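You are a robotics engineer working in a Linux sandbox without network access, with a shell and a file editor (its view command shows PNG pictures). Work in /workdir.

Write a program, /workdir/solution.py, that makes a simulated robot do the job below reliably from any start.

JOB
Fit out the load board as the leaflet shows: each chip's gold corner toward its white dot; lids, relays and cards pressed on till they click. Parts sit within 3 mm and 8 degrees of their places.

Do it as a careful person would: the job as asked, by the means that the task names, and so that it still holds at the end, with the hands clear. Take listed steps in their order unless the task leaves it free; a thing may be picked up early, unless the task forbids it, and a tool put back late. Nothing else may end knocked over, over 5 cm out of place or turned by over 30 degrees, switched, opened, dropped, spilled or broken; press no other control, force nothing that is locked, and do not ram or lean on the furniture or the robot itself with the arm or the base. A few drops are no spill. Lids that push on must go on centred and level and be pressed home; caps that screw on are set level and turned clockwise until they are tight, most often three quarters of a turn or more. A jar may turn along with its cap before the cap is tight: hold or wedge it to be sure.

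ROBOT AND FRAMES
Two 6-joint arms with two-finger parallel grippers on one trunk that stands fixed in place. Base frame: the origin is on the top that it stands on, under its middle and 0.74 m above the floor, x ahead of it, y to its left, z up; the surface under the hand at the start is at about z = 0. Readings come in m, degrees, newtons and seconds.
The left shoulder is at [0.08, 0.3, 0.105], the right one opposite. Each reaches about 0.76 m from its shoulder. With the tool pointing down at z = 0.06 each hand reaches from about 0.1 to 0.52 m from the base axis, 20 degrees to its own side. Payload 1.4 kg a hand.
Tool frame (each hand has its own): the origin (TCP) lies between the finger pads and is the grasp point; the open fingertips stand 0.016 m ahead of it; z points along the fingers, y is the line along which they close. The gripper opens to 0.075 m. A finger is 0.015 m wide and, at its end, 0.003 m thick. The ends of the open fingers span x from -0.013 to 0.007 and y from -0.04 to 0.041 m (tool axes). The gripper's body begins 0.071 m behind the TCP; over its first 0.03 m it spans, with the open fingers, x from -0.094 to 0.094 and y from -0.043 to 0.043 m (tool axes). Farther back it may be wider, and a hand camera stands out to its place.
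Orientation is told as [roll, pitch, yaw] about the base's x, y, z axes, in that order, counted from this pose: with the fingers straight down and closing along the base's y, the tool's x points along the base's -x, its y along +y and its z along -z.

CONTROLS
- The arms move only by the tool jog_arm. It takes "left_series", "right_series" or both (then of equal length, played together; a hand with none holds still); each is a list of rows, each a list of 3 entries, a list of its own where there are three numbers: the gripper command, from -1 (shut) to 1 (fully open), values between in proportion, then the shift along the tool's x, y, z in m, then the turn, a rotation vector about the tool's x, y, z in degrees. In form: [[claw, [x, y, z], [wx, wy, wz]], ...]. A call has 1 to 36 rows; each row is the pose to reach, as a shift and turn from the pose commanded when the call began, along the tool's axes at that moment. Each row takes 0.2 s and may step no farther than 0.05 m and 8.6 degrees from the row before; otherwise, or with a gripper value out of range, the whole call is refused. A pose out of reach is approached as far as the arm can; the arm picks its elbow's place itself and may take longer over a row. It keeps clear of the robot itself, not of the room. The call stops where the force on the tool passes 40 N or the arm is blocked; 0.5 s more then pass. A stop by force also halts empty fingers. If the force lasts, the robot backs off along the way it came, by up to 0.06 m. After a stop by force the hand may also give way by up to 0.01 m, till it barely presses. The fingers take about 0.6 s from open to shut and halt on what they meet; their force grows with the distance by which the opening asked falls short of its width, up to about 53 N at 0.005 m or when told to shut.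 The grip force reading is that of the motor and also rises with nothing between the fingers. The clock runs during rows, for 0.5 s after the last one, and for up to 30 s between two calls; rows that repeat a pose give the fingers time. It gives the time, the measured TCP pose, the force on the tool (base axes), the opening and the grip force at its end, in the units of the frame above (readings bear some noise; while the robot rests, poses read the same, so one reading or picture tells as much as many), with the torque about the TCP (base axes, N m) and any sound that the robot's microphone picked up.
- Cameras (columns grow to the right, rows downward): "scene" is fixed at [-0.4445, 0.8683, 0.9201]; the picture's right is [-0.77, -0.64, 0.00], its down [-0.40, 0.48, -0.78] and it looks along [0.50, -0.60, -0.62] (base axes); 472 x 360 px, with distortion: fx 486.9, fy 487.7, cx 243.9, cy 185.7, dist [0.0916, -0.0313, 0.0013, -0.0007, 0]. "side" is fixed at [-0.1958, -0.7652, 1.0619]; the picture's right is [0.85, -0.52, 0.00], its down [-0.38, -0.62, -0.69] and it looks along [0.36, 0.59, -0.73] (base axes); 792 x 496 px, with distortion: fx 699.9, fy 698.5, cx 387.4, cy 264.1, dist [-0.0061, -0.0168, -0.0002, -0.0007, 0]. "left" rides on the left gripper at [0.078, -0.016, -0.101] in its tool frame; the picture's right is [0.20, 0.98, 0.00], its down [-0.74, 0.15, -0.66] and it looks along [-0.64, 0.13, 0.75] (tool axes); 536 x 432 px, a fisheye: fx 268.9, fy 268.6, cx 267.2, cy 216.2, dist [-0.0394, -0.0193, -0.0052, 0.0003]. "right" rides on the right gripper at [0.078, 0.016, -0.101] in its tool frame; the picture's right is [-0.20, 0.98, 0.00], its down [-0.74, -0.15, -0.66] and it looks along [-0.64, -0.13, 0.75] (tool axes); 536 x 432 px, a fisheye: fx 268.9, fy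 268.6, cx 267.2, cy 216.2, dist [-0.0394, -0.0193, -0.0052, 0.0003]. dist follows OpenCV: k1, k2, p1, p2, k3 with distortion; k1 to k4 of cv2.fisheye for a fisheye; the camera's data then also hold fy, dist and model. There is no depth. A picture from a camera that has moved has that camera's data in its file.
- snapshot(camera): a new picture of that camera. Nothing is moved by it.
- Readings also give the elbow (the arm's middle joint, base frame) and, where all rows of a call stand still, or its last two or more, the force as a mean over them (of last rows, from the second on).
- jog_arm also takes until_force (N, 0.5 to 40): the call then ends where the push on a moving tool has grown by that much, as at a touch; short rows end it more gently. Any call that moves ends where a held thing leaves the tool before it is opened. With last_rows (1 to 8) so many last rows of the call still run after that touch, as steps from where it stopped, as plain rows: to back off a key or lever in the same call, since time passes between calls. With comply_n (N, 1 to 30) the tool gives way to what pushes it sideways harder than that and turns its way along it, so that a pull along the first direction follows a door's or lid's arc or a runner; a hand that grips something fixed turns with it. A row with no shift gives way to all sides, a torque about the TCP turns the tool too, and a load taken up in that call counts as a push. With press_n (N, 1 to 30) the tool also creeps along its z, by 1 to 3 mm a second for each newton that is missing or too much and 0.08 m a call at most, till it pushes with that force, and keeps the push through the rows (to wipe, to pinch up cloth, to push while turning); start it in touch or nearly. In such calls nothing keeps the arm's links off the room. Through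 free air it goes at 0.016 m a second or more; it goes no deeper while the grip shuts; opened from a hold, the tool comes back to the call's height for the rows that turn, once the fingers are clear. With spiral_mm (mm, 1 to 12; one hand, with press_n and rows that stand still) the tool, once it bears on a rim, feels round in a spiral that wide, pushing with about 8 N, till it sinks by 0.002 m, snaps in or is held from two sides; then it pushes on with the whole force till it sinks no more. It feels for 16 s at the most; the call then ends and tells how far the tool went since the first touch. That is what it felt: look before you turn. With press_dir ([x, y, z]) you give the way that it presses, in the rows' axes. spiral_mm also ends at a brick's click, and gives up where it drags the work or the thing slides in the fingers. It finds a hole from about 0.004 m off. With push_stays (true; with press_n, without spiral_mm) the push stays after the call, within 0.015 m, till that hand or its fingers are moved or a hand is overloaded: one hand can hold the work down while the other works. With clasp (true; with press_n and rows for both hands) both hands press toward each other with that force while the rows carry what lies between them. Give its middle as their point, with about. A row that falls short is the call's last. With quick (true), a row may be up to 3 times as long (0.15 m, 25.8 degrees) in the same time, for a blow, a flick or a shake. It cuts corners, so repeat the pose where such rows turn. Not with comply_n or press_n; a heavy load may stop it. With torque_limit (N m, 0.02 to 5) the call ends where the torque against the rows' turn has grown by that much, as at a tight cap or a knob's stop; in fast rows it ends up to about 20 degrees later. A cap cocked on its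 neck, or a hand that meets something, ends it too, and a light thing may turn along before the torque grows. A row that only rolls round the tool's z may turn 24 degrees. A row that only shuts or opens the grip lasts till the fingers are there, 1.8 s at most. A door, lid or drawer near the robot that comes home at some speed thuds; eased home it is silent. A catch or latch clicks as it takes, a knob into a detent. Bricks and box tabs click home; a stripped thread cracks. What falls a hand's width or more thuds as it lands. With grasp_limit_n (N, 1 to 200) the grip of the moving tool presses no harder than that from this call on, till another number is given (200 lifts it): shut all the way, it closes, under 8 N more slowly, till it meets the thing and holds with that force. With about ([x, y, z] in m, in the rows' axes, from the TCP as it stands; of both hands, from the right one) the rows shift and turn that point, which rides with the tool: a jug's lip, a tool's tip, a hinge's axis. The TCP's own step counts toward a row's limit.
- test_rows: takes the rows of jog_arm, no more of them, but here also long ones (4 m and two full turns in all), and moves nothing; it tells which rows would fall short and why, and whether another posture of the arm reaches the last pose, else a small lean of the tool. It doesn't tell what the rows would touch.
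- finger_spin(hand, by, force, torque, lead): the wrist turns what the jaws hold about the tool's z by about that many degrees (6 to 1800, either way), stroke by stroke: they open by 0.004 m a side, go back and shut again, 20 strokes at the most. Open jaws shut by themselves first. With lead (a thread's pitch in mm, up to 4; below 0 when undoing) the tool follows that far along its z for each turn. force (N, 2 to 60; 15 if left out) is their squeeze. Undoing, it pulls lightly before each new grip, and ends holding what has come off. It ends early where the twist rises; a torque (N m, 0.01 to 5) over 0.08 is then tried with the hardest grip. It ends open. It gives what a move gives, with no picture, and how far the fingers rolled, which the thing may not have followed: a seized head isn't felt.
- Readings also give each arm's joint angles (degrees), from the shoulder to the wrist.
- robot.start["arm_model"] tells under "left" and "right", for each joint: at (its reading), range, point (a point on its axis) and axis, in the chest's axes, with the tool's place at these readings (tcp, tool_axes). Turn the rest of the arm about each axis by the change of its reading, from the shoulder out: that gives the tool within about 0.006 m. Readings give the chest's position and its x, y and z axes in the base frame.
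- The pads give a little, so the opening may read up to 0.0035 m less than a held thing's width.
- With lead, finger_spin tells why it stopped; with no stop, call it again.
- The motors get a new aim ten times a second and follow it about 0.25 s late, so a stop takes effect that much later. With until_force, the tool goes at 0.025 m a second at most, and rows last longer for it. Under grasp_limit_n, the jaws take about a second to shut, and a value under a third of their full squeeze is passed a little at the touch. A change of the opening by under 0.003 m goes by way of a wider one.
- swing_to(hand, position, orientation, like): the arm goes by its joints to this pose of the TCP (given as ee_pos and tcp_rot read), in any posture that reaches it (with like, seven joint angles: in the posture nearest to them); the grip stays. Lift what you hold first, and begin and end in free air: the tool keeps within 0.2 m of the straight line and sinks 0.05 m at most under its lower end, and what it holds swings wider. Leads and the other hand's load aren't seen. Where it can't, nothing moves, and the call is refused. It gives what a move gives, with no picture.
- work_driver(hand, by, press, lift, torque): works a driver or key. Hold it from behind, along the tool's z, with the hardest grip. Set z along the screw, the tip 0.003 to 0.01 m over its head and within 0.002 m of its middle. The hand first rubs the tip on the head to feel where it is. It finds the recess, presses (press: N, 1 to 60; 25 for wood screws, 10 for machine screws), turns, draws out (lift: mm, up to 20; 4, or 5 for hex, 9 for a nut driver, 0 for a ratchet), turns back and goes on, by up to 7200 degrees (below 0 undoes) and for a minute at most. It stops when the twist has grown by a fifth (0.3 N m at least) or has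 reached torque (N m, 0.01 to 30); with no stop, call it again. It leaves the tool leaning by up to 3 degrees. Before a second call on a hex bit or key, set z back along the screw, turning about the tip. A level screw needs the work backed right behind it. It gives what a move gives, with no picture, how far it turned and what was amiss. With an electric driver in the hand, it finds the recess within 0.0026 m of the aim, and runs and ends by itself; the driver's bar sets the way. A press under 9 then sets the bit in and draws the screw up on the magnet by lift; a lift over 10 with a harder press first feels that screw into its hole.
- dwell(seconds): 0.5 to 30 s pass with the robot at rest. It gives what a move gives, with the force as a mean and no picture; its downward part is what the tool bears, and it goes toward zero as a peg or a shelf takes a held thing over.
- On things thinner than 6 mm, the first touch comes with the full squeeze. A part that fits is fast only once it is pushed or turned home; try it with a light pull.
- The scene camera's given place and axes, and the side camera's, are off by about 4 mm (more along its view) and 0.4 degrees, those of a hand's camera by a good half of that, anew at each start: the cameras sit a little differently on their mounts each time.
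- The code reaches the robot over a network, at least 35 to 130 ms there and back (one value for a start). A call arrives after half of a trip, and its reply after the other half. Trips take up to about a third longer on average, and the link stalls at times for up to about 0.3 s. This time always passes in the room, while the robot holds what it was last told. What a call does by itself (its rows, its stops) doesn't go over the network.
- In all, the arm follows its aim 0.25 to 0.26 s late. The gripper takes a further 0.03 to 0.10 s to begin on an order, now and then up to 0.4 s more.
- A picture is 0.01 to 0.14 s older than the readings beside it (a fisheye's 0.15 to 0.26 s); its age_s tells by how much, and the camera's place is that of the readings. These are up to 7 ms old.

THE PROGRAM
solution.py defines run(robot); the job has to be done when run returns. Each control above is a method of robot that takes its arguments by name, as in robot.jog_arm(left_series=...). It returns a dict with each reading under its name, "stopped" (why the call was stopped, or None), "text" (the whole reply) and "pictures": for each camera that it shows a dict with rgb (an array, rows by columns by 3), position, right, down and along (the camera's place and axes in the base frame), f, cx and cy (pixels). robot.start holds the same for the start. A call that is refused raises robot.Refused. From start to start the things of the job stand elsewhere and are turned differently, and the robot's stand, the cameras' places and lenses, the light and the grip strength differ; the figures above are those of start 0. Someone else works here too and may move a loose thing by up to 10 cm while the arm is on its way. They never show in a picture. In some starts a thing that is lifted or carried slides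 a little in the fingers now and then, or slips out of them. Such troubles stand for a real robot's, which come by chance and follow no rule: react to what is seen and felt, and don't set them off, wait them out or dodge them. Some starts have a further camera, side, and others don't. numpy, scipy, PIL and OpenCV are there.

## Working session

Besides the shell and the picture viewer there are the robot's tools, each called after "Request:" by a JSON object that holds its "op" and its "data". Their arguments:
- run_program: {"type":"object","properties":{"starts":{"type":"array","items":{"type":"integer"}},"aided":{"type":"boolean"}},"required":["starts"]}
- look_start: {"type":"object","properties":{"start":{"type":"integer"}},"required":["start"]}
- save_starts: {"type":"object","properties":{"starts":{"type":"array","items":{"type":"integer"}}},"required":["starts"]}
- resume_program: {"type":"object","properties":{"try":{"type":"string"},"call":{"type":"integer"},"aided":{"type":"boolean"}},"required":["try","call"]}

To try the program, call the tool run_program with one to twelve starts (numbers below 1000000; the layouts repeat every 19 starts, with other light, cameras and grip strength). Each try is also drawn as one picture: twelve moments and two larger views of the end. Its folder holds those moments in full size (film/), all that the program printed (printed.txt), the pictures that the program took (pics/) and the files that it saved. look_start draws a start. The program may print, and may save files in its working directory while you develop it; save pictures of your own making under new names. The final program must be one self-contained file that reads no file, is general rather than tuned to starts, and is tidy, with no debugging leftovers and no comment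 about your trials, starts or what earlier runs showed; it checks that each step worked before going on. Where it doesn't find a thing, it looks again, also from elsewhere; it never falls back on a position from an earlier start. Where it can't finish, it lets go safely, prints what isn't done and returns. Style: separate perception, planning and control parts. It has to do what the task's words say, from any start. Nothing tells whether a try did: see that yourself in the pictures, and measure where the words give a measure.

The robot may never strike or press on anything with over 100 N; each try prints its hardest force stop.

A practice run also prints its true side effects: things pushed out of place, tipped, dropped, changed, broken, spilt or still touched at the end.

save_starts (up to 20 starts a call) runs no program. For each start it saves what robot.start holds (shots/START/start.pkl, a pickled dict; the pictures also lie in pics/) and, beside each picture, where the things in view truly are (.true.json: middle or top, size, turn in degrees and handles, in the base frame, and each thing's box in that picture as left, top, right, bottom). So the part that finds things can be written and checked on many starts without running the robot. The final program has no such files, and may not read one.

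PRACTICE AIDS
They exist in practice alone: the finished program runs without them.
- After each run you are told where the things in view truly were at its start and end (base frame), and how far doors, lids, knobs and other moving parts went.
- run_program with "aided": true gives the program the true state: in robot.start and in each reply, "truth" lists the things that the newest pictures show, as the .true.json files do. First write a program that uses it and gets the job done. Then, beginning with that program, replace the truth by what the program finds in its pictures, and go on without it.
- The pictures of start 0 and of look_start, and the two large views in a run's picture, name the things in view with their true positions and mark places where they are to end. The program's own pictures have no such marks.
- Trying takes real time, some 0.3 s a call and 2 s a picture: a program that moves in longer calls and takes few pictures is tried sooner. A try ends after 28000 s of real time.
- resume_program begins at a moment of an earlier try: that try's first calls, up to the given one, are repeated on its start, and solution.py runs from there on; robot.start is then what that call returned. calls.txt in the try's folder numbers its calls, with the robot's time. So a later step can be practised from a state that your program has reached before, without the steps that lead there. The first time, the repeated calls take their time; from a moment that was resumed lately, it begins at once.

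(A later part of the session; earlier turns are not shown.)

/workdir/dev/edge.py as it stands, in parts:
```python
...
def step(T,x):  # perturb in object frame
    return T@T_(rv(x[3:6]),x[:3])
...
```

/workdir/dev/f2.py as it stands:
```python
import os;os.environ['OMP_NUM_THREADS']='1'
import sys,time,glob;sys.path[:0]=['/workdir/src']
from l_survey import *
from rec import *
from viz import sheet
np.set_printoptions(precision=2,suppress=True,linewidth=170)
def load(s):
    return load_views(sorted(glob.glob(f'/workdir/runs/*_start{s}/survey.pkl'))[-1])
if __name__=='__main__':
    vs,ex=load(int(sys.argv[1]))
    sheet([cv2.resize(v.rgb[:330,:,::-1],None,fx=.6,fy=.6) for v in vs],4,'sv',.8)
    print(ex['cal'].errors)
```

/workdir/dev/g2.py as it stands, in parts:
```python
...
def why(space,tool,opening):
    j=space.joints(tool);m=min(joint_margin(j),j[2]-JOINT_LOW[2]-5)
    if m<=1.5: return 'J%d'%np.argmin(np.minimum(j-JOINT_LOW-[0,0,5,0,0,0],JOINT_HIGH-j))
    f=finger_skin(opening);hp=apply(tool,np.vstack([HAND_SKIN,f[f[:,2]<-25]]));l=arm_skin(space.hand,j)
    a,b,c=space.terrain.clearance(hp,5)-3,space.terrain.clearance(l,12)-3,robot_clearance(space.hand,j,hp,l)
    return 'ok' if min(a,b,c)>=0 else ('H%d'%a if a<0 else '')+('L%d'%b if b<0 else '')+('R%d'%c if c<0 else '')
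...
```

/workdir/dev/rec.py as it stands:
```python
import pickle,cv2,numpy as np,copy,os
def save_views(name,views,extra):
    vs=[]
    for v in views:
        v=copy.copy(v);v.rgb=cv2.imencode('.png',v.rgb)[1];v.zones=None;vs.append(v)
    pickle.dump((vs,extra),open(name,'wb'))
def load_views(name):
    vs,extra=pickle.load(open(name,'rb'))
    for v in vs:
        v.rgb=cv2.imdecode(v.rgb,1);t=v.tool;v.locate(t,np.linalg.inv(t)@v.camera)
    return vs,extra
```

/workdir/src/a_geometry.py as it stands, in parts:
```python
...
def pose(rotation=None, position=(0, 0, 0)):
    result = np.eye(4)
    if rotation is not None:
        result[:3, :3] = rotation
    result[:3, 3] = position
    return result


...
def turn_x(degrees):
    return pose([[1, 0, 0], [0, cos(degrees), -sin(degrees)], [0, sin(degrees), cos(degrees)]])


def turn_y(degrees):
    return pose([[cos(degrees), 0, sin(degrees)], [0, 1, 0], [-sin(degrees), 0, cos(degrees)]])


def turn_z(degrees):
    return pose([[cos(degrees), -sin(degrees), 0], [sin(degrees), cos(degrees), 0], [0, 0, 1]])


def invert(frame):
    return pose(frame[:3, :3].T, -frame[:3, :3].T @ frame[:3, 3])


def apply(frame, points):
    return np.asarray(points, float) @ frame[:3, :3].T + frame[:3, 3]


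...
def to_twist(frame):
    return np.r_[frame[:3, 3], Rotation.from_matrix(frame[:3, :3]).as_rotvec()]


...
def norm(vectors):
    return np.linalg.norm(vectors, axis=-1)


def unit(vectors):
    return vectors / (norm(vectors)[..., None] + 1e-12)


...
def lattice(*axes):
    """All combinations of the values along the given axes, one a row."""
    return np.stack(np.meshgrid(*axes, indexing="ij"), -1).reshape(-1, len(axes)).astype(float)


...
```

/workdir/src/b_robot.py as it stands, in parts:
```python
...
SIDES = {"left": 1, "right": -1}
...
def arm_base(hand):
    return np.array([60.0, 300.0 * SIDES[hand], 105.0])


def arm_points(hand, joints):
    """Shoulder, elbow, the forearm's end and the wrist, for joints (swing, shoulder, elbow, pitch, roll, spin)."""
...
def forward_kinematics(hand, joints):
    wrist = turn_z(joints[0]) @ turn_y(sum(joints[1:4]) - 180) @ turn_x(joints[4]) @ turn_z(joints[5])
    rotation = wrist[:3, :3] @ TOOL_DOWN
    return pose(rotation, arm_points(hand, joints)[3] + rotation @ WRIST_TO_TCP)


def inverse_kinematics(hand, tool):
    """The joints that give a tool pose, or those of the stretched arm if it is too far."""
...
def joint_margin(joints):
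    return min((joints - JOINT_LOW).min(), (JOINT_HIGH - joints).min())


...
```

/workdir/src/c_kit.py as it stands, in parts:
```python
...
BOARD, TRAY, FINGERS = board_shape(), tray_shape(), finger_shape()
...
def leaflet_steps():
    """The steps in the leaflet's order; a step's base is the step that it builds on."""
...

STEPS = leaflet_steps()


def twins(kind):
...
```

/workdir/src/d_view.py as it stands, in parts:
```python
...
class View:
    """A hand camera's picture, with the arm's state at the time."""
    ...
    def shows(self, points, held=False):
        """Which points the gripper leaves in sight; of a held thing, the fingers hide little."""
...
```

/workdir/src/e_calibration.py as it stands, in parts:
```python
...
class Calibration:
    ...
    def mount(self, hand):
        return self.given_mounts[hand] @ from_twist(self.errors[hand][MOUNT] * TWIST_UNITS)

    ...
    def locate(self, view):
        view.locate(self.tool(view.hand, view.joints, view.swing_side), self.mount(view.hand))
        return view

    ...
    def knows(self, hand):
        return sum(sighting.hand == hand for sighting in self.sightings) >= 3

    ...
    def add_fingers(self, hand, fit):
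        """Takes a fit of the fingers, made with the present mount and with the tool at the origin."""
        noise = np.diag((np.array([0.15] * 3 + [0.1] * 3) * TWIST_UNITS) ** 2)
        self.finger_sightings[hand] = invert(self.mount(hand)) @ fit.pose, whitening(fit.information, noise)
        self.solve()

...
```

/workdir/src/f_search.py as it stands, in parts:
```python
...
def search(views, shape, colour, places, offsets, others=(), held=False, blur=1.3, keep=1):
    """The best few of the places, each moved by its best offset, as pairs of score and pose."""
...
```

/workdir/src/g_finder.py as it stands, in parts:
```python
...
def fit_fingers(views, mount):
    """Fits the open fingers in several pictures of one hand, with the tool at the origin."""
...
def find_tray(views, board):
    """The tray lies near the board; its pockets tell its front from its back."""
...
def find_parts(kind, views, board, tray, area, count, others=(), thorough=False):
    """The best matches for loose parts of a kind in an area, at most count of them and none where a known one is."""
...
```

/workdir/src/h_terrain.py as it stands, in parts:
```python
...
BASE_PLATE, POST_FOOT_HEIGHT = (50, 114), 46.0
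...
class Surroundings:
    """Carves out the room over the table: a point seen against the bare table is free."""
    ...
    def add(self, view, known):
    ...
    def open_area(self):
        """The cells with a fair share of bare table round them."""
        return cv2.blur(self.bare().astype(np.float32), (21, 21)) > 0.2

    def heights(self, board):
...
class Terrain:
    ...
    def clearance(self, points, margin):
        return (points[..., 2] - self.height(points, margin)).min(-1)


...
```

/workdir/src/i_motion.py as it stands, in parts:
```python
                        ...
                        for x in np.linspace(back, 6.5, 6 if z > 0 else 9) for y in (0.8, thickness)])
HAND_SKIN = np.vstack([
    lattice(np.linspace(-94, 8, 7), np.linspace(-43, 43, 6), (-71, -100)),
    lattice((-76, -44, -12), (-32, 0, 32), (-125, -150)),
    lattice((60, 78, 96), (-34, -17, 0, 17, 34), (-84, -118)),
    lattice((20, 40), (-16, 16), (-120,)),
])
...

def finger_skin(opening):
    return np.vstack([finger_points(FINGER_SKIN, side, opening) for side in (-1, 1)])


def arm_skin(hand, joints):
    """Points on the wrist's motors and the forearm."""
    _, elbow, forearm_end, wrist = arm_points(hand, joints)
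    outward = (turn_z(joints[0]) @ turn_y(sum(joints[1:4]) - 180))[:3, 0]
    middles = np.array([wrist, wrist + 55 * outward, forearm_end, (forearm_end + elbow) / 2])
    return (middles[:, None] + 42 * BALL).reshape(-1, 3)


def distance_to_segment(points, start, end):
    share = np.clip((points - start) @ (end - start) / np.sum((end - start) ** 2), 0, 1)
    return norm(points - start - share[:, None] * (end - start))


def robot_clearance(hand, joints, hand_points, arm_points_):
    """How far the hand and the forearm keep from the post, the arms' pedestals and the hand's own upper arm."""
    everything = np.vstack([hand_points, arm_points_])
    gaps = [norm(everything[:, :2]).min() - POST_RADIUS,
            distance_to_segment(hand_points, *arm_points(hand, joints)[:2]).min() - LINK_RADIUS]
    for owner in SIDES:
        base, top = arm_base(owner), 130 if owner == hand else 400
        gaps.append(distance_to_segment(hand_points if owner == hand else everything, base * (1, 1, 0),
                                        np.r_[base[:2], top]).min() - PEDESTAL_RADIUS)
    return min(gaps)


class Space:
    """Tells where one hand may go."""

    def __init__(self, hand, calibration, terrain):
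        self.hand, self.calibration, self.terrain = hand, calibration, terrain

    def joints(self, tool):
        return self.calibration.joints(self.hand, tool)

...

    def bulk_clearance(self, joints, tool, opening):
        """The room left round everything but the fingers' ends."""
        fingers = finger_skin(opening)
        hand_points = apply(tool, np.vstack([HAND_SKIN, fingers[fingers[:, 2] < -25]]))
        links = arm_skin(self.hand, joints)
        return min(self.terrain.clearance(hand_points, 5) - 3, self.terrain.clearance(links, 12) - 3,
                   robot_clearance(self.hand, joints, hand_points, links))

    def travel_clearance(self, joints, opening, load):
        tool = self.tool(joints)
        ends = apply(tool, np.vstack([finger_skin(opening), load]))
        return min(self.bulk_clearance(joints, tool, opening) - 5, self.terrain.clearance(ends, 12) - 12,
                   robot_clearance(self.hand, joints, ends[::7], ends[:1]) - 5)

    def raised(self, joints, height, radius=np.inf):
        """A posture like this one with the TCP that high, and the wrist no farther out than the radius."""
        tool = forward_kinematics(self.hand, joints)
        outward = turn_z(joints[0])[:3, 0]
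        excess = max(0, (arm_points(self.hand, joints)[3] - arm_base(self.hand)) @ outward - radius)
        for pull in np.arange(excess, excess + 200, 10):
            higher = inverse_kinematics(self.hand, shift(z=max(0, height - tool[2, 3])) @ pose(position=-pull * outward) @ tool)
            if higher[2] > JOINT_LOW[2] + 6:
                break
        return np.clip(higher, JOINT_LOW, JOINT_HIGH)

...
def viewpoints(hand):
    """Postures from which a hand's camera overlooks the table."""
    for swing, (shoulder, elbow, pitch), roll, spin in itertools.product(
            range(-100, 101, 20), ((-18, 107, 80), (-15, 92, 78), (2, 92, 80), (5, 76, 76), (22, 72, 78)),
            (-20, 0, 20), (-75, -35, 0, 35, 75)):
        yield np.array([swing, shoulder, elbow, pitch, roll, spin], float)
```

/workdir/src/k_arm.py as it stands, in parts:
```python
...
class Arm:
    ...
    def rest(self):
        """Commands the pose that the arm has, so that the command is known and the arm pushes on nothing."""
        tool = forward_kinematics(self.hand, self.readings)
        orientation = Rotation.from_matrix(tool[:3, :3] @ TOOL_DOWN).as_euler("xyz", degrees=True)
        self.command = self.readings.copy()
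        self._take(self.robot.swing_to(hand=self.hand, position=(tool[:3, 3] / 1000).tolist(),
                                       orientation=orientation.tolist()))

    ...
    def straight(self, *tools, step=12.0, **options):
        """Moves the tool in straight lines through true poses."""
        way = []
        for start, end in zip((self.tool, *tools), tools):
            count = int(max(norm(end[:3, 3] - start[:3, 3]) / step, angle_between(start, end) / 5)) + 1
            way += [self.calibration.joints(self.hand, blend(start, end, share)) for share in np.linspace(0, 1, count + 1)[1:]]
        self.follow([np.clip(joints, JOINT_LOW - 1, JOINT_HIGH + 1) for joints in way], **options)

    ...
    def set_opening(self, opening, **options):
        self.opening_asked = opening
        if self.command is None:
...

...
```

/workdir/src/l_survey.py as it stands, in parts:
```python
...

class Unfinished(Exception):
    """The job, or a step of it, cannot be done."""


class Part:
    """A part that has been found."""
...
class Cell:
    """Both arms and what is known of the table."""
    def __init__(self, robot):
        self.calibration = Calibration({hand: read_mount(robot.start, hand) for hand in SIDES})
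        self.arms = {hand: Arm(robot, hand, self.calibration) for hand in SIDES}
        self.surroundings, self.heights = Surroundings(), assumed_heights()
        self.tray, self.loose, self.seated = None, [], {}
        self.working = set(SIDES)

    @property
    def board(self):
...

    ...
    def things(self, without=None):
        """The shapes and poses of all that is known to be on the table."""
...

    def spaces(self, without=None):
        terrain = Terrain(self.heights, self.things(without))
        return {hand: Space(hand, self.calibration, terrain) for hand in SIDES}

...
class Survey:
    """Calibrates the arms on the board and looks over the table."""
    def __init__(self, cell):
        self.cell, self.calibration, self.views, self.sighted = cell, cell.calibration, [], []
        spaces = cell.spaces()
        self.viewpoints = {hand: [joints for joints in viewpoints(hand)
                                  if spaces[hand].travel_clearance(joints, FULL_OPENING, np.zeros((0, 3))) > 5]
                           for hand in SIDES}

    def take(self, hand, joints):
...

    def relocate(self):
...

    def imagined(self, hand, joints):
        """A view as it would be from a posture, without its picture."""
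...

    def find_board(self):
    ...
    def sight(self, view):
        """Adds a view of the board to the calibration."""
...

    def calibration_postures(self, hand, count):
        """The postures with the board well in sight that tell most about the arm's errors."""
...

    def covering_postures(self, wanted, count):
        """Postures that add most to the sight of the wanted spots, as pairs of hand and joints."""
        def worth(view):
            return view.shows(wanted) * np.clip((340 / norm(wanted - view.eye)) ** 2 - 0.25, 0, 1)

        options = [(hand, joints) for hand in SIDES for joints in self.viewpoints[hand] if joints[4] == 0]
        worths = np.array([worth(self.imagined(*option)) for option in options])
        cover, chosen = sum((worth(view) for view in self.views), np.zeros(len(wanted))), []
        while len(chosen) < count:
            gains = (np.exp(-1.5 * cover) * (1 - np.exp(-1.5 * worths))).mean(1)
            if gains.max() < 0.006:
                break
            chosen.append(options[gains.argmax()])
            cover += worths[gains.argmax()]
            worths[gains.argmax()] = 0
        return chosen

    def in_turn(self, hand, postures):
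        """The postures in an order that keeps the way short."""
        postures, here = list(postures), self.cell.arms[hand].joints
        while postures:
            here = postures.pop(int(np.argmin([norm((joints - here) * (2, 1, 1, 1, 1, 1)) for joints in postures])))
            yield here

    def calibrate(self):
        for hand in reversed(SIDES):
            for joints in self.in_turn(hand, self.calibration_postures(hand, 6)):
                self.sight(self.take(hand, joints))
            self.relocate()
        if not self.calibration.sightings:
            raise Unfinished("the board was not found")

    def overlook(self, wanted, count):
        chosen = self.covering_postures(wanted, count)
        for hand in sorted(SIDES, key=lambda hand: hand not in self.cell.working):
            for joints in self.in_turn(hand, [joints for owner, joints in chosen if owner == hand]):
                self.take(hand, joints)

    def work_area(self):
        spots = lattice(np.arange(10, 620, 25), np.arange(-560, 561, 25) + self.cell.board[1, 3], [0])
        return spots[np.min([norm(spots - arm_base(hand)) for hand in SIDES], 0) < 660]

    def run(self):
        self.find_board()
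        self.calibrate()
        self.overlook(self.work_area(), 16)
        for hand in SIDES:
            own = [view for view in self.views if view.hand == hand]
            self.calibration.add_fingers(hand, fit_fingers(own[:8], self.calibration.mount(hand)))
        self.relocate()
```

```bash
cd /workdir; cat > solution.py <<'E'
import os;os.environ['OMP_NUM_THREADS']=os.environ['OPENBLAS_NUM_THREADS']='1'
import sys,time,pickle;sys.path[:0]=['/workdir/src','/workdir/dev']
from l_survey import *
np.set_printoptions(precision=2,suppress=True,linewidth=170)
def run(robot):
    cell=Cell(robot);a=cell.arms['right'];h='right'
    a.rest();a.straight(pose(TOOL_DOWN,(290,-300,110)))
    rng=np.random.default_rng(2);out=[];t0=time.time()
    for actual,claw,post,n in((75,25,0,60),(25,75,0,60),(25,25,0,300),(25,25,1,200),(75,75,1,150)):
      a.set_opening(actual);k=len(out)
      while len(out)<k+n:
        tilt,spin,roll=rng.uniform(-10,45),rng.uniform(-115,115),rng.uniform(-22,22)*(rng.random()<.5);z=rng.uniform(15,70)
        if post:
            az=rng.uniform(-70,45);R=(turn_z(65)@turn_y(tilt-25)@turn_x(roll)@turn_z(spin))[:3,:3]@TOOL_DOWN
            tools=[pose(R,(r*cos(az),r*sin(az),z)) for r in np.linspace(200,30,35)]
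        else:
            if rng.random()<.4: spin=rng.uniform(-50,30)
            R=(turn_y(tilt)@turn_x(roll)@turn_z(spin))[:3,:3]@TOOL_DOWN
            tools=[pose(R,(60+r,-300,z)) for r in np.linspace(175,39,35)]
        if joint_margin(inverse_kinematics(h,tools[0]))<2: continue
        back=invert(forward_kinematics(h,a.command));tw=[to_twist(back@t) for t in tools]
        try: r=robot.test_rows(right_series=[[2*claw/75-1,(t[:3]/1000).tolist(),np.degrees(t[3:]).tolist()] for t in tw])
        except robot.Refused as e: print(e);continue
        out.append((tools,r['text'],actual,claw,post))
    pickle.dump(out,open('probe.pkl','wb'));print(len(out),time.time()-t0)
E
```

```text
(no output)
```

Request:
{"op": "run_program", "data": {"starts": [2], "aided": true}}

```text
start 2: the program ran to its end; ended at 89 s after 777 calls; force stops 0; side effects: none; picture: runs/013_start2/film.png
truly, at the start (base frame, m): contact block middle [0.376, 0.215, 0.009], turned 88.0 degrees; chip nest middle [0.286, 0.107, 0.007], turned -81.0 degrees; set-up chip middle [0.297, -0.358, 0.025], turned -90.0 degrees; heat sink middle [0.408, -0.216, 0.014], turned 46.0 degrees; contact block middle [0.112, 0.086, 0.009], turned -172.0 degrees; chip nest middle [0.09, 0.16, 0.007], turned -1.0 degrees; set-up chip middle [0.297, -0.406, 0.025], turned 0.0 degrees; heat sink middle [0.144, -0.279, 0.014], turned 103.0 degrees; socket lid middle [0.363, 0.111, 0.005], turned 107.0 degrees; socket lid middle [0.455, 0.195, 0.005], turned 34.0 degrees; orange relay middle [0.195, -0.469, 0.015], turned 56.0 degrees; white relay middle [0.427, -0.112, 0.015], turned -79.0 degrees; orange relay middle [0.085, -0.091, 0.015], turned 113.0 degrees; orange relay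 middle [0.175, -0.211, 0.015], turned 3.0 degrees; red plug-in card middle [0.547, -0.48, 0.004], turned 72.0 degrees; yellow plug-in card middle [0.422, -0.016, 0.004], turned 85.0 degrees
truly, at the end (base frame, m): contact block middle [0.376, 0.215, 0.009], turned 88.0 degrees; chip nest middle [0.286, 0.107, 0.007], turned -81.0 degrees; set-up chip middle [0.297, -0.358, 0.025], turned -90.0 degrees; heat sink middle [0.408, -0.216, 0.014], turned 46.0 degrees; contact block middle [0.112, 0.086, 0.009], turned -172.0 degrees; chip nest middle [0.09, 0.16, 0.007], turned -1.0 degrees; set-up chip middle [0.297, -0.406, 0.025], turned 0.0 degrees; heat sink middle [0.144, -0.279, 0.014], turned 103.0 degrees; socket lid middle [0.363, 0.111, 0.005], turned 107.0 degrees; socket lid middle [0.455, 0.195, 0.005], turned 34.0 degrees; orange relay middle [0.195, -0.469, 0.015], turned 56.0 degrees; white relay middle [0.427, -0.112, 0.015], turned -79.0 degrees; orange relay middle [0.085, -0.091, 0.015], turned 113.0 degrees; orange relay middle [0.175, -0.211, 0.015], turned 3.0 degrees; red plug-in card middle [0.547, -0.48, 0.004], turned 72.0 degrees; yellow plug-in card middle [0.422, -0.016, 0.004], turned 85.0 degrees
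770 311.6737036705017
```

```bash
cd /workdir/dev; cat > g3.py <<'E'
from f2 import *
import re,pickle
from scipy.optimize import least_squares
out=[(a,b,75,75,0) for a,b in pickle.load(open('/workdir/runs/012_start2/probe.pkl','rb'))]+pickle.load(open('/workdir/runs/013_start2/probe.pkl','rb'))
print(Counter((re.sub(r'[\d.]+','#',re.search(r'\(row \d+: ([^;]*)',t).group(1)) if '(row' in t else t,p) for _,t,a,c,p in out))
D=[]
for tools,t,act,claw,post in out:
    m=re.search(r'\(row (\d+): the arm would meet[^;]*; short by ([\d.]+)',t)
    if m and int(m.group(1))>1 and float(m.group(2))<.012:
        d=unit(tools[0][:3,3]-tools[1][:3,3]);T=pose(position=d*1000*float(m.group(2)))@tools[int(m.group(1))-1];D.append((T,inverse_kinematics('right',T),act,claw,post))
pickle.dump(D,open('probe.pkl','wb'))
b=arm_base('right')
def gaps(T,j,w,post):
    f=finger_skin(w);loc=np.vstack([HAND_SKIN[HAND_SKIN[:,0]<15],f[f[:,2]<-5]]);hp=apply(T,loc)
    cam=apply(T,[(78,16,-101)])
    if post: return norm(hp[:,:2]).min(),norm(cam[:,:2]).min(),norm(arm_points('right',j)[3][:2]),hp[norm(hp[:,:2]).argmin(),2]
    sh=arm_points('right',j)[:2];ped=b*(1,1,0),np.r_[b[:2],105]
    return distance_to_segment(hp,*ped).min(),distance_to_segment(hp,*sh).min(),distance_to_segment(cam,*ped).min(),distance_to_segment(cam,*sh).min()
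for key in[(75,75,0),(75,25,0),(25,75,0),(25,25,0),(25,25,1),(75,75,1)]:
    for w in {key[0],key[1]}:
        G=np.array([gaps(T,j,w,p) for T,j,*k in D for p in[k[2]] if tuple(k)==key]);print(key,w,len(G),[np.percentile(G[:,i],[0,5,20,50,80]).round().tolist() for i in range(4)])
E
python g3.py
```

```text
Counter({("the arm would meet the robot's body", 0): 840, ("the arm would meet the robot's body", 1): 326, ('joint # at its end (# is at the shoulder)', 1): 24})
(75, 75, 0) 75 419 [[48.0, 57.0, 63.0, 68.0, 93.0], [46.0, 47.0, 48.0, 50.0, 86.0], [63.0, 75.0, 90.0, 121.0, 170.0], [48.0, 54.0, 63.0, 102.0, 155.0]]
(75, 25, 0) 25 60 [[50.0, 56.0, 68.0, 86.0, 109.0], [41.0, 48.0, 55.0, 70.0, 101.0], [72.0, 74.0, 84.0, 97.0, 128.0], [50.0, 52.0, 58.0, 67.0, 103.0]]
(75, 25, 0) 75 60 [[53.0, 55.0, 61.0, 69.0, 111.0], [45.0, 48.0, 48.0, 54.0, 100.0], [72.0, 74.0, 84.0, 97.0, 128.0], [50.0, 52.0, 58.0, 67.0, 103.0]]
(25, 75, 0) 25 60 [[48.0, 56.0, 61.0, 68.0, 112.0], [35.0, 45.0, 48.0, 60.0, 99.0], [67.0, 74.0, 90.0, 99.0, 112.0], [48.0, 51.0, 55.0, 67.0, 95.0]]
(25, 75, 0) 75 60 [[35.0, 43.0, 49.0, 67.0, 113.0], [24.0, 25.0, 35.0, 60.0, 101.0], [67.0, 74.0, 90.0, 99.0, 112.0], [48.0, 51.0, 55.0, 67.0, 95.0]]
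(25, 25, 0) 25 300 [[45.0, 53.0, 62.0, 68.0, 103.0], [41.0, 46.0, 48.0, 52.0, 93.0], [63.0, 73.0, 85.0, 98.0, 125.0], [47.0, 52.0, 56.0, 67.0, 108.0]]
(25, 25, 1) 25 159 [[2.0, 10.0, 19.0, 34.0, 56.0], [17.0, 25.0, 40.0, 83.0, 184.0], [25.0, 55.0, 76.0, 102.0, 135.0], [29.0, 45.0, 100.0, 127.0, 150.0]]
(75, 75, 1) 75 128 [[6.0, 9.0, 22.0, 34.0, 53.0], [15.0, 28.0, 48.0, 129.0, 189.0], [52.0, 64.0, 84.0, 107.0, 133.0], [40.0, 58.0, 91.0, 117.0, 140.0]]
```

```bash
cd /workdir/dev; cat > g4.py <<'E'
from f2 import *
import pickle
from scipy.optimize import least_squares
D=pickle.load(open('probe.pkl','rb'));D=[d for d in D if d[2]==d[3]];b=arm_base('right')
BODY=HAND_SKIN[HAND_SKIN[:,0]<15]
pre=[]
for T,j,w,_,post in D:
    f=finger_skin(w);loc=np.vstack([BODY,f[f[:,2]<10]]);pre.append((T,j,post,apply(T,loc),loc,arm_points('right',j)))
def parts(p,x):
    T,j,post,hp,loc,ap=x;cam=apply(T,[p[:3]])
    if post:
        s,e=np.array([p[7],0,0]),np.array([p[7]+p[8],0,400.]);foot=np.hypot(np.maximum(0,norm(hp[:,:2])-p[10]),np.maximum(0,hp[:,2]-p[11])).min()-p[12]
        return np.array([distance_to_segment(hp,s,e).min()-p[9],distance_to_segment(cam,s,e).min()-p[9]-p[3],foot,distance_to_segment(ap[2:],s,e).min()-p[9]-p[13]])
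    ped=b*(1,1,0),np.r_[b[:2],p[6]]
    return np.array([distance_to_segment(hp,*ped).min()-p[4],distance_to_segment(hp,*ap[:2]).min()-p[5],distance_to_segment(cam,*ped).min()-p[4]-p[3],distance_to_segment(cam,*ap[:2]).min()-p[5]-p[3]])
p0=np.array([85,20,-110,15,50,48,80, 0,-100,40,47,40,10,30.])
r=least_squares(lambda p:np.r_[[parts(p,x).min() for x in pre],.03*(p-p0)],p0,loss='soft_l1',f_scale=2);p=r.x;print(p.round(1))
for post in(0,1):
    G=np.array([parts(p,x) for x in pre if x[2]==post])
    for i in range(4):
        g=G[G.argmin(1)==i,i]
        if len(g): print(post,i,len(g),np.percentile(g,[0,5,25,50,75,95,100]).round(1))
for x in pre:
    g=parts(p,x)
    if abs(g.min())>9: print(x[2],g.round(),x[0][:3,3].round(),x[1].round())
E
python g4.py | head -50
```

```text
[  83.8   20.6 -131.6   17.2   45.6   48.5   80.    40.1 -152.7   22.5   39.5   47.1   14.4   27.7]
0 0 49 [-10.1  -7.9  -3.   -0.2   3.6   6.    7.3]
0 1 398 [-7.1 -2.5 -0.7 -0.   0.9  2.   2.9]
0 3 272 [-8.  -6.5 -2.4  0.1  2.   4.6  9.8]
1 0 98 [-14.6  -6.4  -2.8  -0.3   3.7   8.2  11.8]
1 1 54 [-17.4  -7.5  -3.1   0.4   2.5   6.2   8.1]
1 2 134 [-7.3 -2.7 -0.9  0.1  0.8  2.6  9.2]
1 3 1 [-0. -0. -0. -0. -0. -0. -0.]
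0 [-10.  12.  84.  37.] [ 113. -300.   16.] [-25.  16. 141.  69.  -0. -30.]
0 [71. 47. 41. 10.] [ 188. -300.   28.] [ 16. -17. 143.  58. -18. -24.]
1 [-10.  42.   0.  21.] [92. 15. 33.] [ 94.   4. 123.  33. -26. -32.]
1 [12. 72.  9. 43.] [ 61. -60.  49.] [100.  -8. 130.  53. -29. -76.]
1 [ 10. 183.  19.  64.] [113. -59.  57.] [101. -18. 144.  31. -27.  39.]
1 [  9. 179.  23.  58.] [101. -85.  41.] [ 89.  -0. 125.  56.  -3.  41.]
1 [-15.  41.   3.  22.] [46. 46. 69.] [ 97.   9. 108.  44. -12.  -7.]
1 [ 12. 191.  41.  66.] [  65. -114.   59.] [103. -14. 133.  58.  -6.  44.]
1 [  9. 186.  28.  83.] [128. -54.  48.] [ 83.  -3. 125.  48.  -2.  44.]
1 [ 19. -17.  12.  83.] [ 95. -59.  35.] [ 81.  20. 106.  74. -12. -64.]
```

```bash
cd /workdir; python - <<'E'
s=open('src/i_motion.py').read()
i=s.index('HAND_SKIN = np.vstack([');j=s.index('def finger_skin')
s=s[:i]+'''BODY_SKIN = np.vstack([lattice(np.linspace(-94, 8, 7), np.linspace(-43, 43, 6), (-71, -100)),
                       lattice((-76, -44, -12), (-32, 0, 32), (-125, -150))])
CAMERA_AXES = np.array([(-0.2, 0.98, 0), (-0.74, -0.15, -0.66), (-0.64, -0.13, 0.75)])
CAMERA_SKIN = np.vstack([(78, 16, -101) + lattice((-18, 0, 18), (-18, 0, 18), (0, -30)) @ CAMERA_AXES,
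                         lattice((25, 50), (-5, 25), (-120,))])
CAMERA_MIDDLE, CAMERA_RADIUS = np.array([84, 20.6, -131.6]), 17.0
BALL = unit(np.vstack([np.eye(3), -np.eye(3), lattice((-1, 1), (-1, 1), (-1, 1))]))

# The room that the robot keeps free round its own parts.
PEDESTAL_RADIUS, LINK_RADIUS = 47.0, 48.5
POST_AXIS, POST_RADIUS, POST_FOOT_RADIUS = np.array([(36.0, 0, 10), (-113, 0, 400)]), 26.0, 40.0


'''+s[j:]
i=s.index('def robot_clearance');j=s.index('class Space:')
s=s[:i]+'''def robot_clearance(hand, joints, points):
    """How far points that ride with the tool, the camera and the forearm keep from the rest of the robot."""
    tool, chain = forward_kinematics(hand, joints), arm_points(hand, joints)
    balls = apply(tool, np.vstack([points, CAMERA_MIDDLE * (1, -SIDES[hand], 1)]))
    radii = np.r_[np.zeros(len(points)), CAMERA_RADIUS]
    base, other = arm_base(hand), arm_base(hand) * (1, -1, 1)
    gaps = [distance_to_segment(balls, base * (1, 1, 0), base * (1, 1, 0.8)) - radii - PEDESTAL_RADIUS,
            distance_to_segment(balls, *chain[:2]) - radii - LINK_RADIUS]
    balls, radii = np.vstack([balls, chain[1:], chain[1:3].mean(0)]), np.r_[radii, [36] * 4]
    gaps += [distance_to_segment(balls, *POST_AXIS) - radii - POST_RADIUS,
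             distance_to_segment(balls, other * (1, 1, 0), other * (1, 1, 4)) - radii - LINK_RADIUS - 12,
             np.hypot(np.maximum(0, norm(balls[:, :2]) - POST_FOOT_RADIUS),
                      np.maximum(0, balls[:, 2] - POST_FOOT_HEIGHT)) - radii - 15]
    return min(gap.min() for gap in gaps)


'''+s[j:]
i=s.index('    def bulk_clearance');j=s.index('    def raised')
s=s[:i]+'''    def bulk_clearance(self, joints, tool, opening):
        """The room left round everything but the fingers' ends."""
        fingers = finger_skin(opening)
        bulk = np.vstack([BODY_SKIN, CAMERA_SKIN * (1, -SIDES[self.hand], 1), fingers[fingers[:, 2] < -25]])
        return min(self.terrain.clearance(apply(tool, bulk), 5) - 3,
                   self.terrain.clearance(arm_skin(self.hand, joints), 12) - 3,
                   robot_clearance(self.hand, joints, np.vstack([BODY_SKIN, fingers])))

    def travel_clearance(self, joints, opening, load):
        tool = self.tool(joints)
        ends = apply(tool, np.vstack([finger_skin(opening), load]))
        return min(self.bulk_clearance(joints, tool, opening) - 5, self.terrain.clearance(ends, 12) - 12)

'''+s[j:]
open('src/i_motion.py','w').write(s)
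s=open('dev/g2.py').read()
s=s.replace("hp=apply(tool,np.vstack([HAND_SKIN,f[f[:,2]<-25]]))","hp=apply(tool,np.vstack([BODY_SKIN,CAMERA_SKIN*(1,-SIDES[space.hand],1),f[f[:,2]<-25]]))").replace("robot_clearance(space.hand,j,hp,l)","robot_clearance(space.hand,j,np.vstack([BODY_SKIN,f]))")
open('dev/g2.py','w').write(s)
E
cd dev; python g2.py 0,559,-148 2,544,-484 9,517,-79 9,403,-190 4,122,97 4,423,-9 | cut -c1-200
```

```text
== 0 orange relay [ 559.44 -148.46   14.28] zaxis [-0.01 -0.    1.  ] x [0.59 0.81 0.  ] rise 32.155349253302504
r 0 52:H-27 45:H-18 37:H-74 30:H-95 22:H-160L-57 15:J2 7:J2 0:J2 7:J2 14:J3 22:J3 29:J3 37:J3 44:J3 52:J3
r 1 52:J3 44:J3 37:J5 29:J5 22:J5 14:J5 7:J5 0:J5 7:J5 15:J5 22:J5 30:J5 37:J5 45:J5 52:J5
r 2 52:J3 44:J3 37:J3 29:J3 22:J3 14:J3 7:J2 0:J5 7:J5 15:J5 22:J5 30:J5 37:J5 45:J5 52:J5
r 3 52:H-127L-7 45:H-129L-28 37:H-131L-59 30:H-133L-94 22:H-139L-130 15:J2 7:J2 0:J2 7:J2 14:J2 22:J3 29:J3 37:J3 44:J3 52:J3
== 2 red card [ 544.63 -484.59    4.09] zaxis [0.31 0.94 0.14] x [-0.95  0.32 -0.  ] rise 16.0
r 0 52:J3 44:J2 37:J2 29:J2 22:J2 14:J2 7:J2 0:J2 7:J2 15:J2 22:J2 30:J2 37:J2 45:J2 52:J3
r 1 52:J3 45:J2 37:J2 30:J2 22:J2 15:J2 7:J2 0:J2 7:J2 14:J2 22:J2 29:J2 37:J2 44:J2 52:J2
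== 9 yellow card [517.31 -79.24   3.82] zaxis [-0.99 -0.02  0.16] x [ 0.02 -1.    0.  ] rise 16.730504192757525
l 0 50:H-21 43:H-7 35:H-18 28:J2 20:J2 13:J2 5:J2 1:J2 9:J2 16:J3 24:J3 31:J3 39:J3 46:J3 54:J3
l 1 54:J3 46:J3 39:J5 31:J5 24:J5 16:J5 9:J5 1:J5 5:J5 13:J5 20:J5 28:J5 35:J5 43:J5 50:J5
r 0 50:H-21 43:H-7 35:H-18 28:H-28 20:H-56 13:H-87L-24 5:H-117L-78 1:J2 9:J2 16:J3 24:J3 31:J3 39:J3 46:J3 54:J3
r 1 54:J5 46:J5 39:J5 31:J5 24:J5 16:J5 9:J5 1:J5 5:J5 13:J5 20:J5 28:J5 35:J5 43:J5 50:J5
== 9 orange relay [ 403.4  -190.72    7.53] zaxis [-0.41 -0.91 -0.01] x [ 0.01  0.   -1.  ] rise 25.265684037122128
l 0 52:H-11 44:J2 37:J2 29:J2 22:J2 14:J2 7:J2 0:J2 7:J2 15:J2 22:J3 30:J3 37:J3 45:J3 52:J3
l 1 52:J3 45:J3 37:J3 30:J3 22:J3 15:J2 7:J2 0:J2 7:J2 14:J2 22:J2 29:J2 37:H-8 44:H-21L-4 52:H-35L-52
r 0 52:J5 44:J5 37:J5 29:J5 22:J5 14:J5 7:J5 0:J5 7:J5 15:J5 22:J5 30:J5 37:J5 45:H-93L-17 52:H-108L-48
r 1 52:H-97 45:H-75 37:H-57 30:H-40 22:H-22 15:H-7 7:ok0.5 0:ok0.5 7:ok0.6 14:ok0.6 22:J3'' 29:J3 37:J3 44:J3 52:J3
== 4 white relay [122.2   97.03  10.62] zaxis [-0.38  0.92  0.  ] x [-0.92 -0.38  0.  ] rise 16.0
l 2 52:J2 44:H-25R-17'' 37:R-1' 29:ok0.4 22:ok0.4 14:ok0.3 7:ok0.4 0:ok0.3 7:ok0.3 15:ok0.3 22:ok0.4 30:H0 37:H-11 45:J3 52:J3
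l 3 52:J5 45:J5 37:J5 30:J5 22:J5 15:J5 7:J5 0:J5 7:J5 14:J5 22:J5 29:J5 37:J5 44:J5 52:J5
== 4 red card [423.81  -9.98   4.65] zaxis [-0.41 -0.9   0.14] x [ 0.91 -0.41 -0.  ] rise 16.0
l 0 52:J3 44:J3 37:J3 29:J3 22:J3 14:J3' 7:J3'' 0:ok0.7 7:ok0.6 15:ok0.8 22:ok1.0 30:ok1.1 37:H-10 45:H-23 52:H-36
l 1 52:H-13 45:ok1.7 37:ok1.5 30:ok1.2 22:ok1.0 15:ok0.9 7:ok0.7 0:J2'' 7:J3 14:J2 22:J2 29:J3 37:J3 44:J3 52:J3
```

View /workdir/v/sv.png

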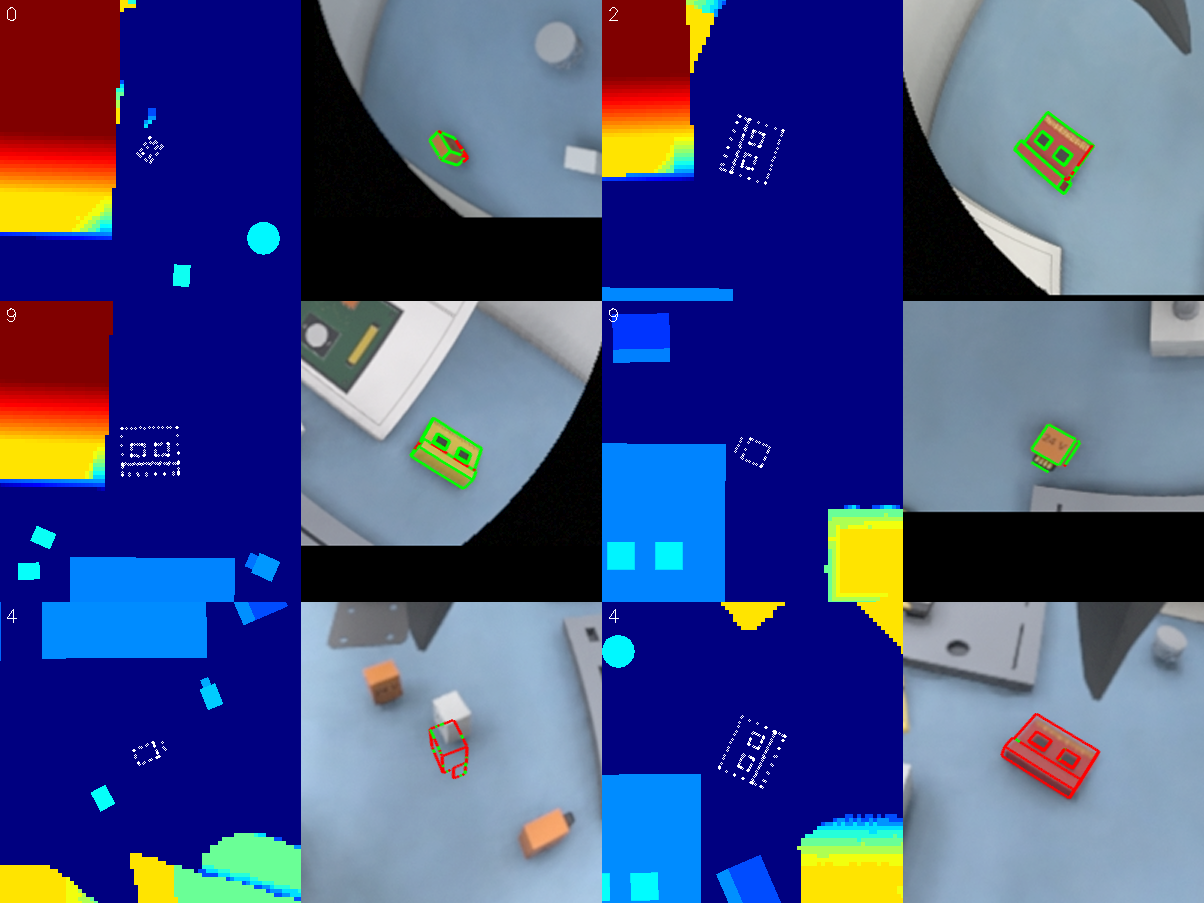

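```bash
cd /workdir; python - <<'E'
s=open('src/l_survey.py').read()
s=s.replace('''        self.tray, self.loose, self.seated = None, [], {}
        self.working = set(SIDES)
''','''        self.tray, self.loose, self.seated = None, [], {}
        self.hands, self.working = list(SIDES), set(SIDES)
''')
s=s.replace('''        self.cell, self.calibration, self.views, self.sighted = cell, cell.calibration, [], []
''','''        self.cell, self.calibration = cell, cell.calibration
        self.views, self.sighted, self.traces = [], [], []
''')
i=s.index('    def covering_postures');j=s.index('    def in_turn')
s=s[:i]+'''    def covering_postures(self, wanted, count, views):
        """Postures that add most to the sight of the wanted spots in these views, as pairs of hand and joints."""
        def worth(view):
            return view.shows(wanted) * np.clip((340 / norm(wanted - view.eye)) ** 2 - 0.25, 0, 1)

        options = [(hand, joints) for hand in self.cell.hands for joints in self.viewpoints[hand] if joints[4] == 0]
        worths = np.array([worth(self.imagined(*option)) for option in options])
        cover, chosen = sum((worth(view) for view in views), np.zeros(len(wanted))), []
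        while len(chosen) < count:
            gains = (np.exp(-1.5 * cover) * (1 - np.exp(-1.5 * worths))).mean(1)
            if gains.max() < 0.006:
                break
            chosen.append(options[gains.argmax()])
            cover += worths[gains.argmax()]
            worths[gains.argmax()] = 0
        return chosen

'''+s[j:]
i=s.index('    def calibrate(self)')
s=s[:i]+'''    def calibrate(self):
        cell = self.cell
        cell.hands = [hand for hand in reversed(SIDES) if norm((cell.board[:3, 3] - arm_base(hand))[:2]) < BOARD_IN_SIGHT]
        for hand in cell.hands:
            for joints in self.in_turn(hand, self.calibration_postures(hand, 6)):
                self.sight(self.take(hand, joints))
            own = [view for view in self.views if view.hand == hand]
            self.calibration.add_fingers(hand, fit_fingers(own, self.calibration.mount(hand)))
            self.relocate()
        cell.hands = [hand for hand in cell.hands if self.calibration.knows(hand)]
        self.views = [view for view in self.views if view.hand in cell.hands]
        if not cell.hands:
            raise Unfinished("the board was not found")

    def overlook(self, wanted, count, views=()):
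        """Takes pictures that, with the given ones, show the wanted spots; returns the new ones."""
        chosen, before = self.covering_postures(wanted, count, views), len(self.views)
        for hand in sorted(SIDES, key=lambda hand: hand not in self.cell.working):
            for joints in self.in_turn(hand, [joints for owner, joints in chosen if owner == hand]):
                self.take(hand, joints)
        return self.views[before:]

    def work_area(self):
        spots = lattice(np.arange(10, 620, 25), np.arange(-560, 561, 25) + self.cell.board[1, 3], [0])
        return spots[np.min([norm(spots - arm_base(hand)) for hand in self.cell.hands], 0) < 660]

    def map_surroundings(self):
        """Works out the heights of all that is not one of the known things."""
        cell = self.cell
        self.traces += cell.things()
        cell.surroundings = Surroundings()
        for view in self.views:
            cell.surroundings.add(view, self.traces)
        cell.heights = cell.surroundings.heights(cell.board)

    def find(self, kind, views, area, thorough=False):
        """Adds the missing parts of a kind that these pictures show to the loose ones."""
        cell = self.cell
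        matches = find_parts(kind, views, cell.board, cell.tray, area, cell.missing(kind), cell.things(), thorough)
        cell.loose += [Part(kind, match.pose) for match in matches if match.quality > FAIR_MATCH]

    def run(self):
        cell = self.cell
        self.find_board()
        self.calibrate()
        self.overlook(self.work_area(), 16, self.views)
        for view in self.views:
            self.sight(view)
        self.relocate()
        tray = find_tray(self.views, cell.board)
        cell.tray = tray.pose if tray.quality > FAIR_MATCH else None
        self.map_surroundings()
        for kind in KINDS:
            self.find(kind, self.views, cell.surroundings.open_area())
        self.map_surroundings()
'''
s=s.replace('''class Unfinished(Exception):''','''BOARD_IN_SIGHT = 665.0


class Unfinished(Exception):''')
s=s.replace('''    def spaces(self, without=None):''','''    def missing(self, kind):
        """How many parts of a kind are neither seated nor known to lie somewhere."""
        return (sum(step.kind is kind and step.name not in self.seated for step in STEPS)
                - sum(part.kind is kind for part in self.loose))

    def spaces(self, without=None):''')
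open('src/l_survey.py','w').write(s)
s=open('src/c_kit.py').read()
s=s.replace('''STEPS = leaflet_steps()
''','''STEPS = leaflet_steps()
KINDS = list({step.kind.name: step.kind for step in STEPS}.values())
''')
open('src/c_kit.py','w').write(s)
s=open('src/i_motion.py').read()
s=s.replace('''        return min(self.bulk_clearance(joints, tool, opening) - 5, self.terrain.clearance(ends, 12) - 12)
''','''        return min(self.bulk_clearance(joints, tool, opening) - 5, self.terrain.clearance(ends, 12) - 12,
                   ends[:, 2].min() - TRAVEL_HEIGHT)
''')
s=s.replace('''# The room that the robot''','''TRAVEL_HEIGHT = 38.0

# The room that the robot''')
open('src/i_motion.py','w').write(s)
E
cat > dev/harness.py <<'E'
import os;os.environ['OMP_NUM_THREADS']=os.environ['OPENBLAS_NUM_THREADS']='1'
import sys,time,pickle,io,copyreg,glob;sys.path[:0]=['/workdir/src','/workdir/dev']
import importlib
TOP=importlib.import_module(sorted(os.path.basename(f)[:-3] for f in glob.glob('/workdir/src/*.py'))[-1]);globals().update({k:v for k,v in vars(TOP).items() if not k.startswith('__')})
np.set_printoptions(precision=2,suppress=True,linewidth=170)
NAMED={**{'K'+k.name:k for k in KINDS},**{'S'+k.name:k.shape for k in KINDS},**{'T'+s.name:s for s in STEPS},'board':BOARD,'tray':TRAY}
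IDS={id(v):k for k,v in NAMED.items()}
class Proxy:
    def __init__(s,robot): s.r=robot;s.start=robot.start;s.Refused=robot.Refused;s.n=0;s.last=robot.start;s.truth=[]
    def __getattr__(s,name):
        f=getattr(s.r,name)
        def g(**k):
            s.n+=1;s.last=f(**k)
            if 'truth' in s.last and name=='snapshot': s.truth=s.last['truth']
            return s.last
        return g
def _mkview(d):
    v=View.__new__(View);v.__dict__.update(d);v.rgb=cv2.imdecode(v.rgb,1);v.locate(v.tool,invert(v.tool)@v.camera);return v
class P(pickle.Pickler):
    def persistent_id(s,o): return 'robot' if isinstance(o,Proxy) else IDS.get(id(o))
    def reducer_override(s,o):
        if isinstance(o,View):
            d=dict(o.__dict__);d['rgb']=cv2.imencode('.png',o.rgb)[1];d['zones']=None;return _mkview,(d,)
        if isinstance(o,Surroundings):
            import zlib;return _mksu,(zlib.compress(pickle.dumps(o.__dict__),1),)
        return NotImplemented
def _mksu(b):
    import zlib;o=Surroundings.__new__(Surroundings);o.__dict__.update(pickle.loads(zlib.decompress(b)));return o
def dump(o,name):
    with open(name,'wb') as f: P(f).dump(o)
def load(name,robot=None):
    class U(pickle.Unpickler):
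        def persistent_load(s,k): return robot if k=='robot' else NAMED[k]
    return U(open(name,'rb')).load()
def checkpoint(robot,state,tag):
    """saved outside the run folder; key = readings"""
    os.makedirs('/workdir/ck',exist_ok=True);run=os.path.basename(os.getcwd())
    dump(state,f'/workdir/ck/{run}_{tag}.pkl');pickle.dump(robot.last['left_joint angles']+robot.last['right_joint angles']+[robot.last['time']],open(f'/workdir/ck/{run}_{tag}.key','wb'))
    print(f'CK {tag} call {robot.n} t {robot.last["time"]}')
def restore(robot):
    st=robot.start
    if st['time']<1: return None
    key=np.array(st['left_joint angles']+st['right_joint angles']+[st['time']]);s=os.getcwd().split('start')[-1]
    fs=glob.glob(f'/workdir/ck/*_start{s}_*.key');d=[abs(np.array(pickle.load(open(f,'rb')))-key).sum() for f in fs];f=fs[int(np.argmin(d))]
    print('restored',os.path.basename(f),round(min(d),2));return load(f[:-4]+'.pkl',robot)
def tw(T): return to_twist(T)/TWIST_UNITS
E
cat > solution.py <<'E'
import sys;sys.path[:0]=['/workdir/dev']
from harness import *
def run(robot):
    robot=Proxy(robot);t=time.time();cell=Cell(robot);s=Survey(cell);s.run()
    print(cell.hands,len(s.views),{k.name:cell.missing(k) for k in KINDS if cell.missing(k)},round(time.time()-t),round(time.process_time()))
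    checkpoint(robot,s,'survey')
E
```

```text
(no output)
```

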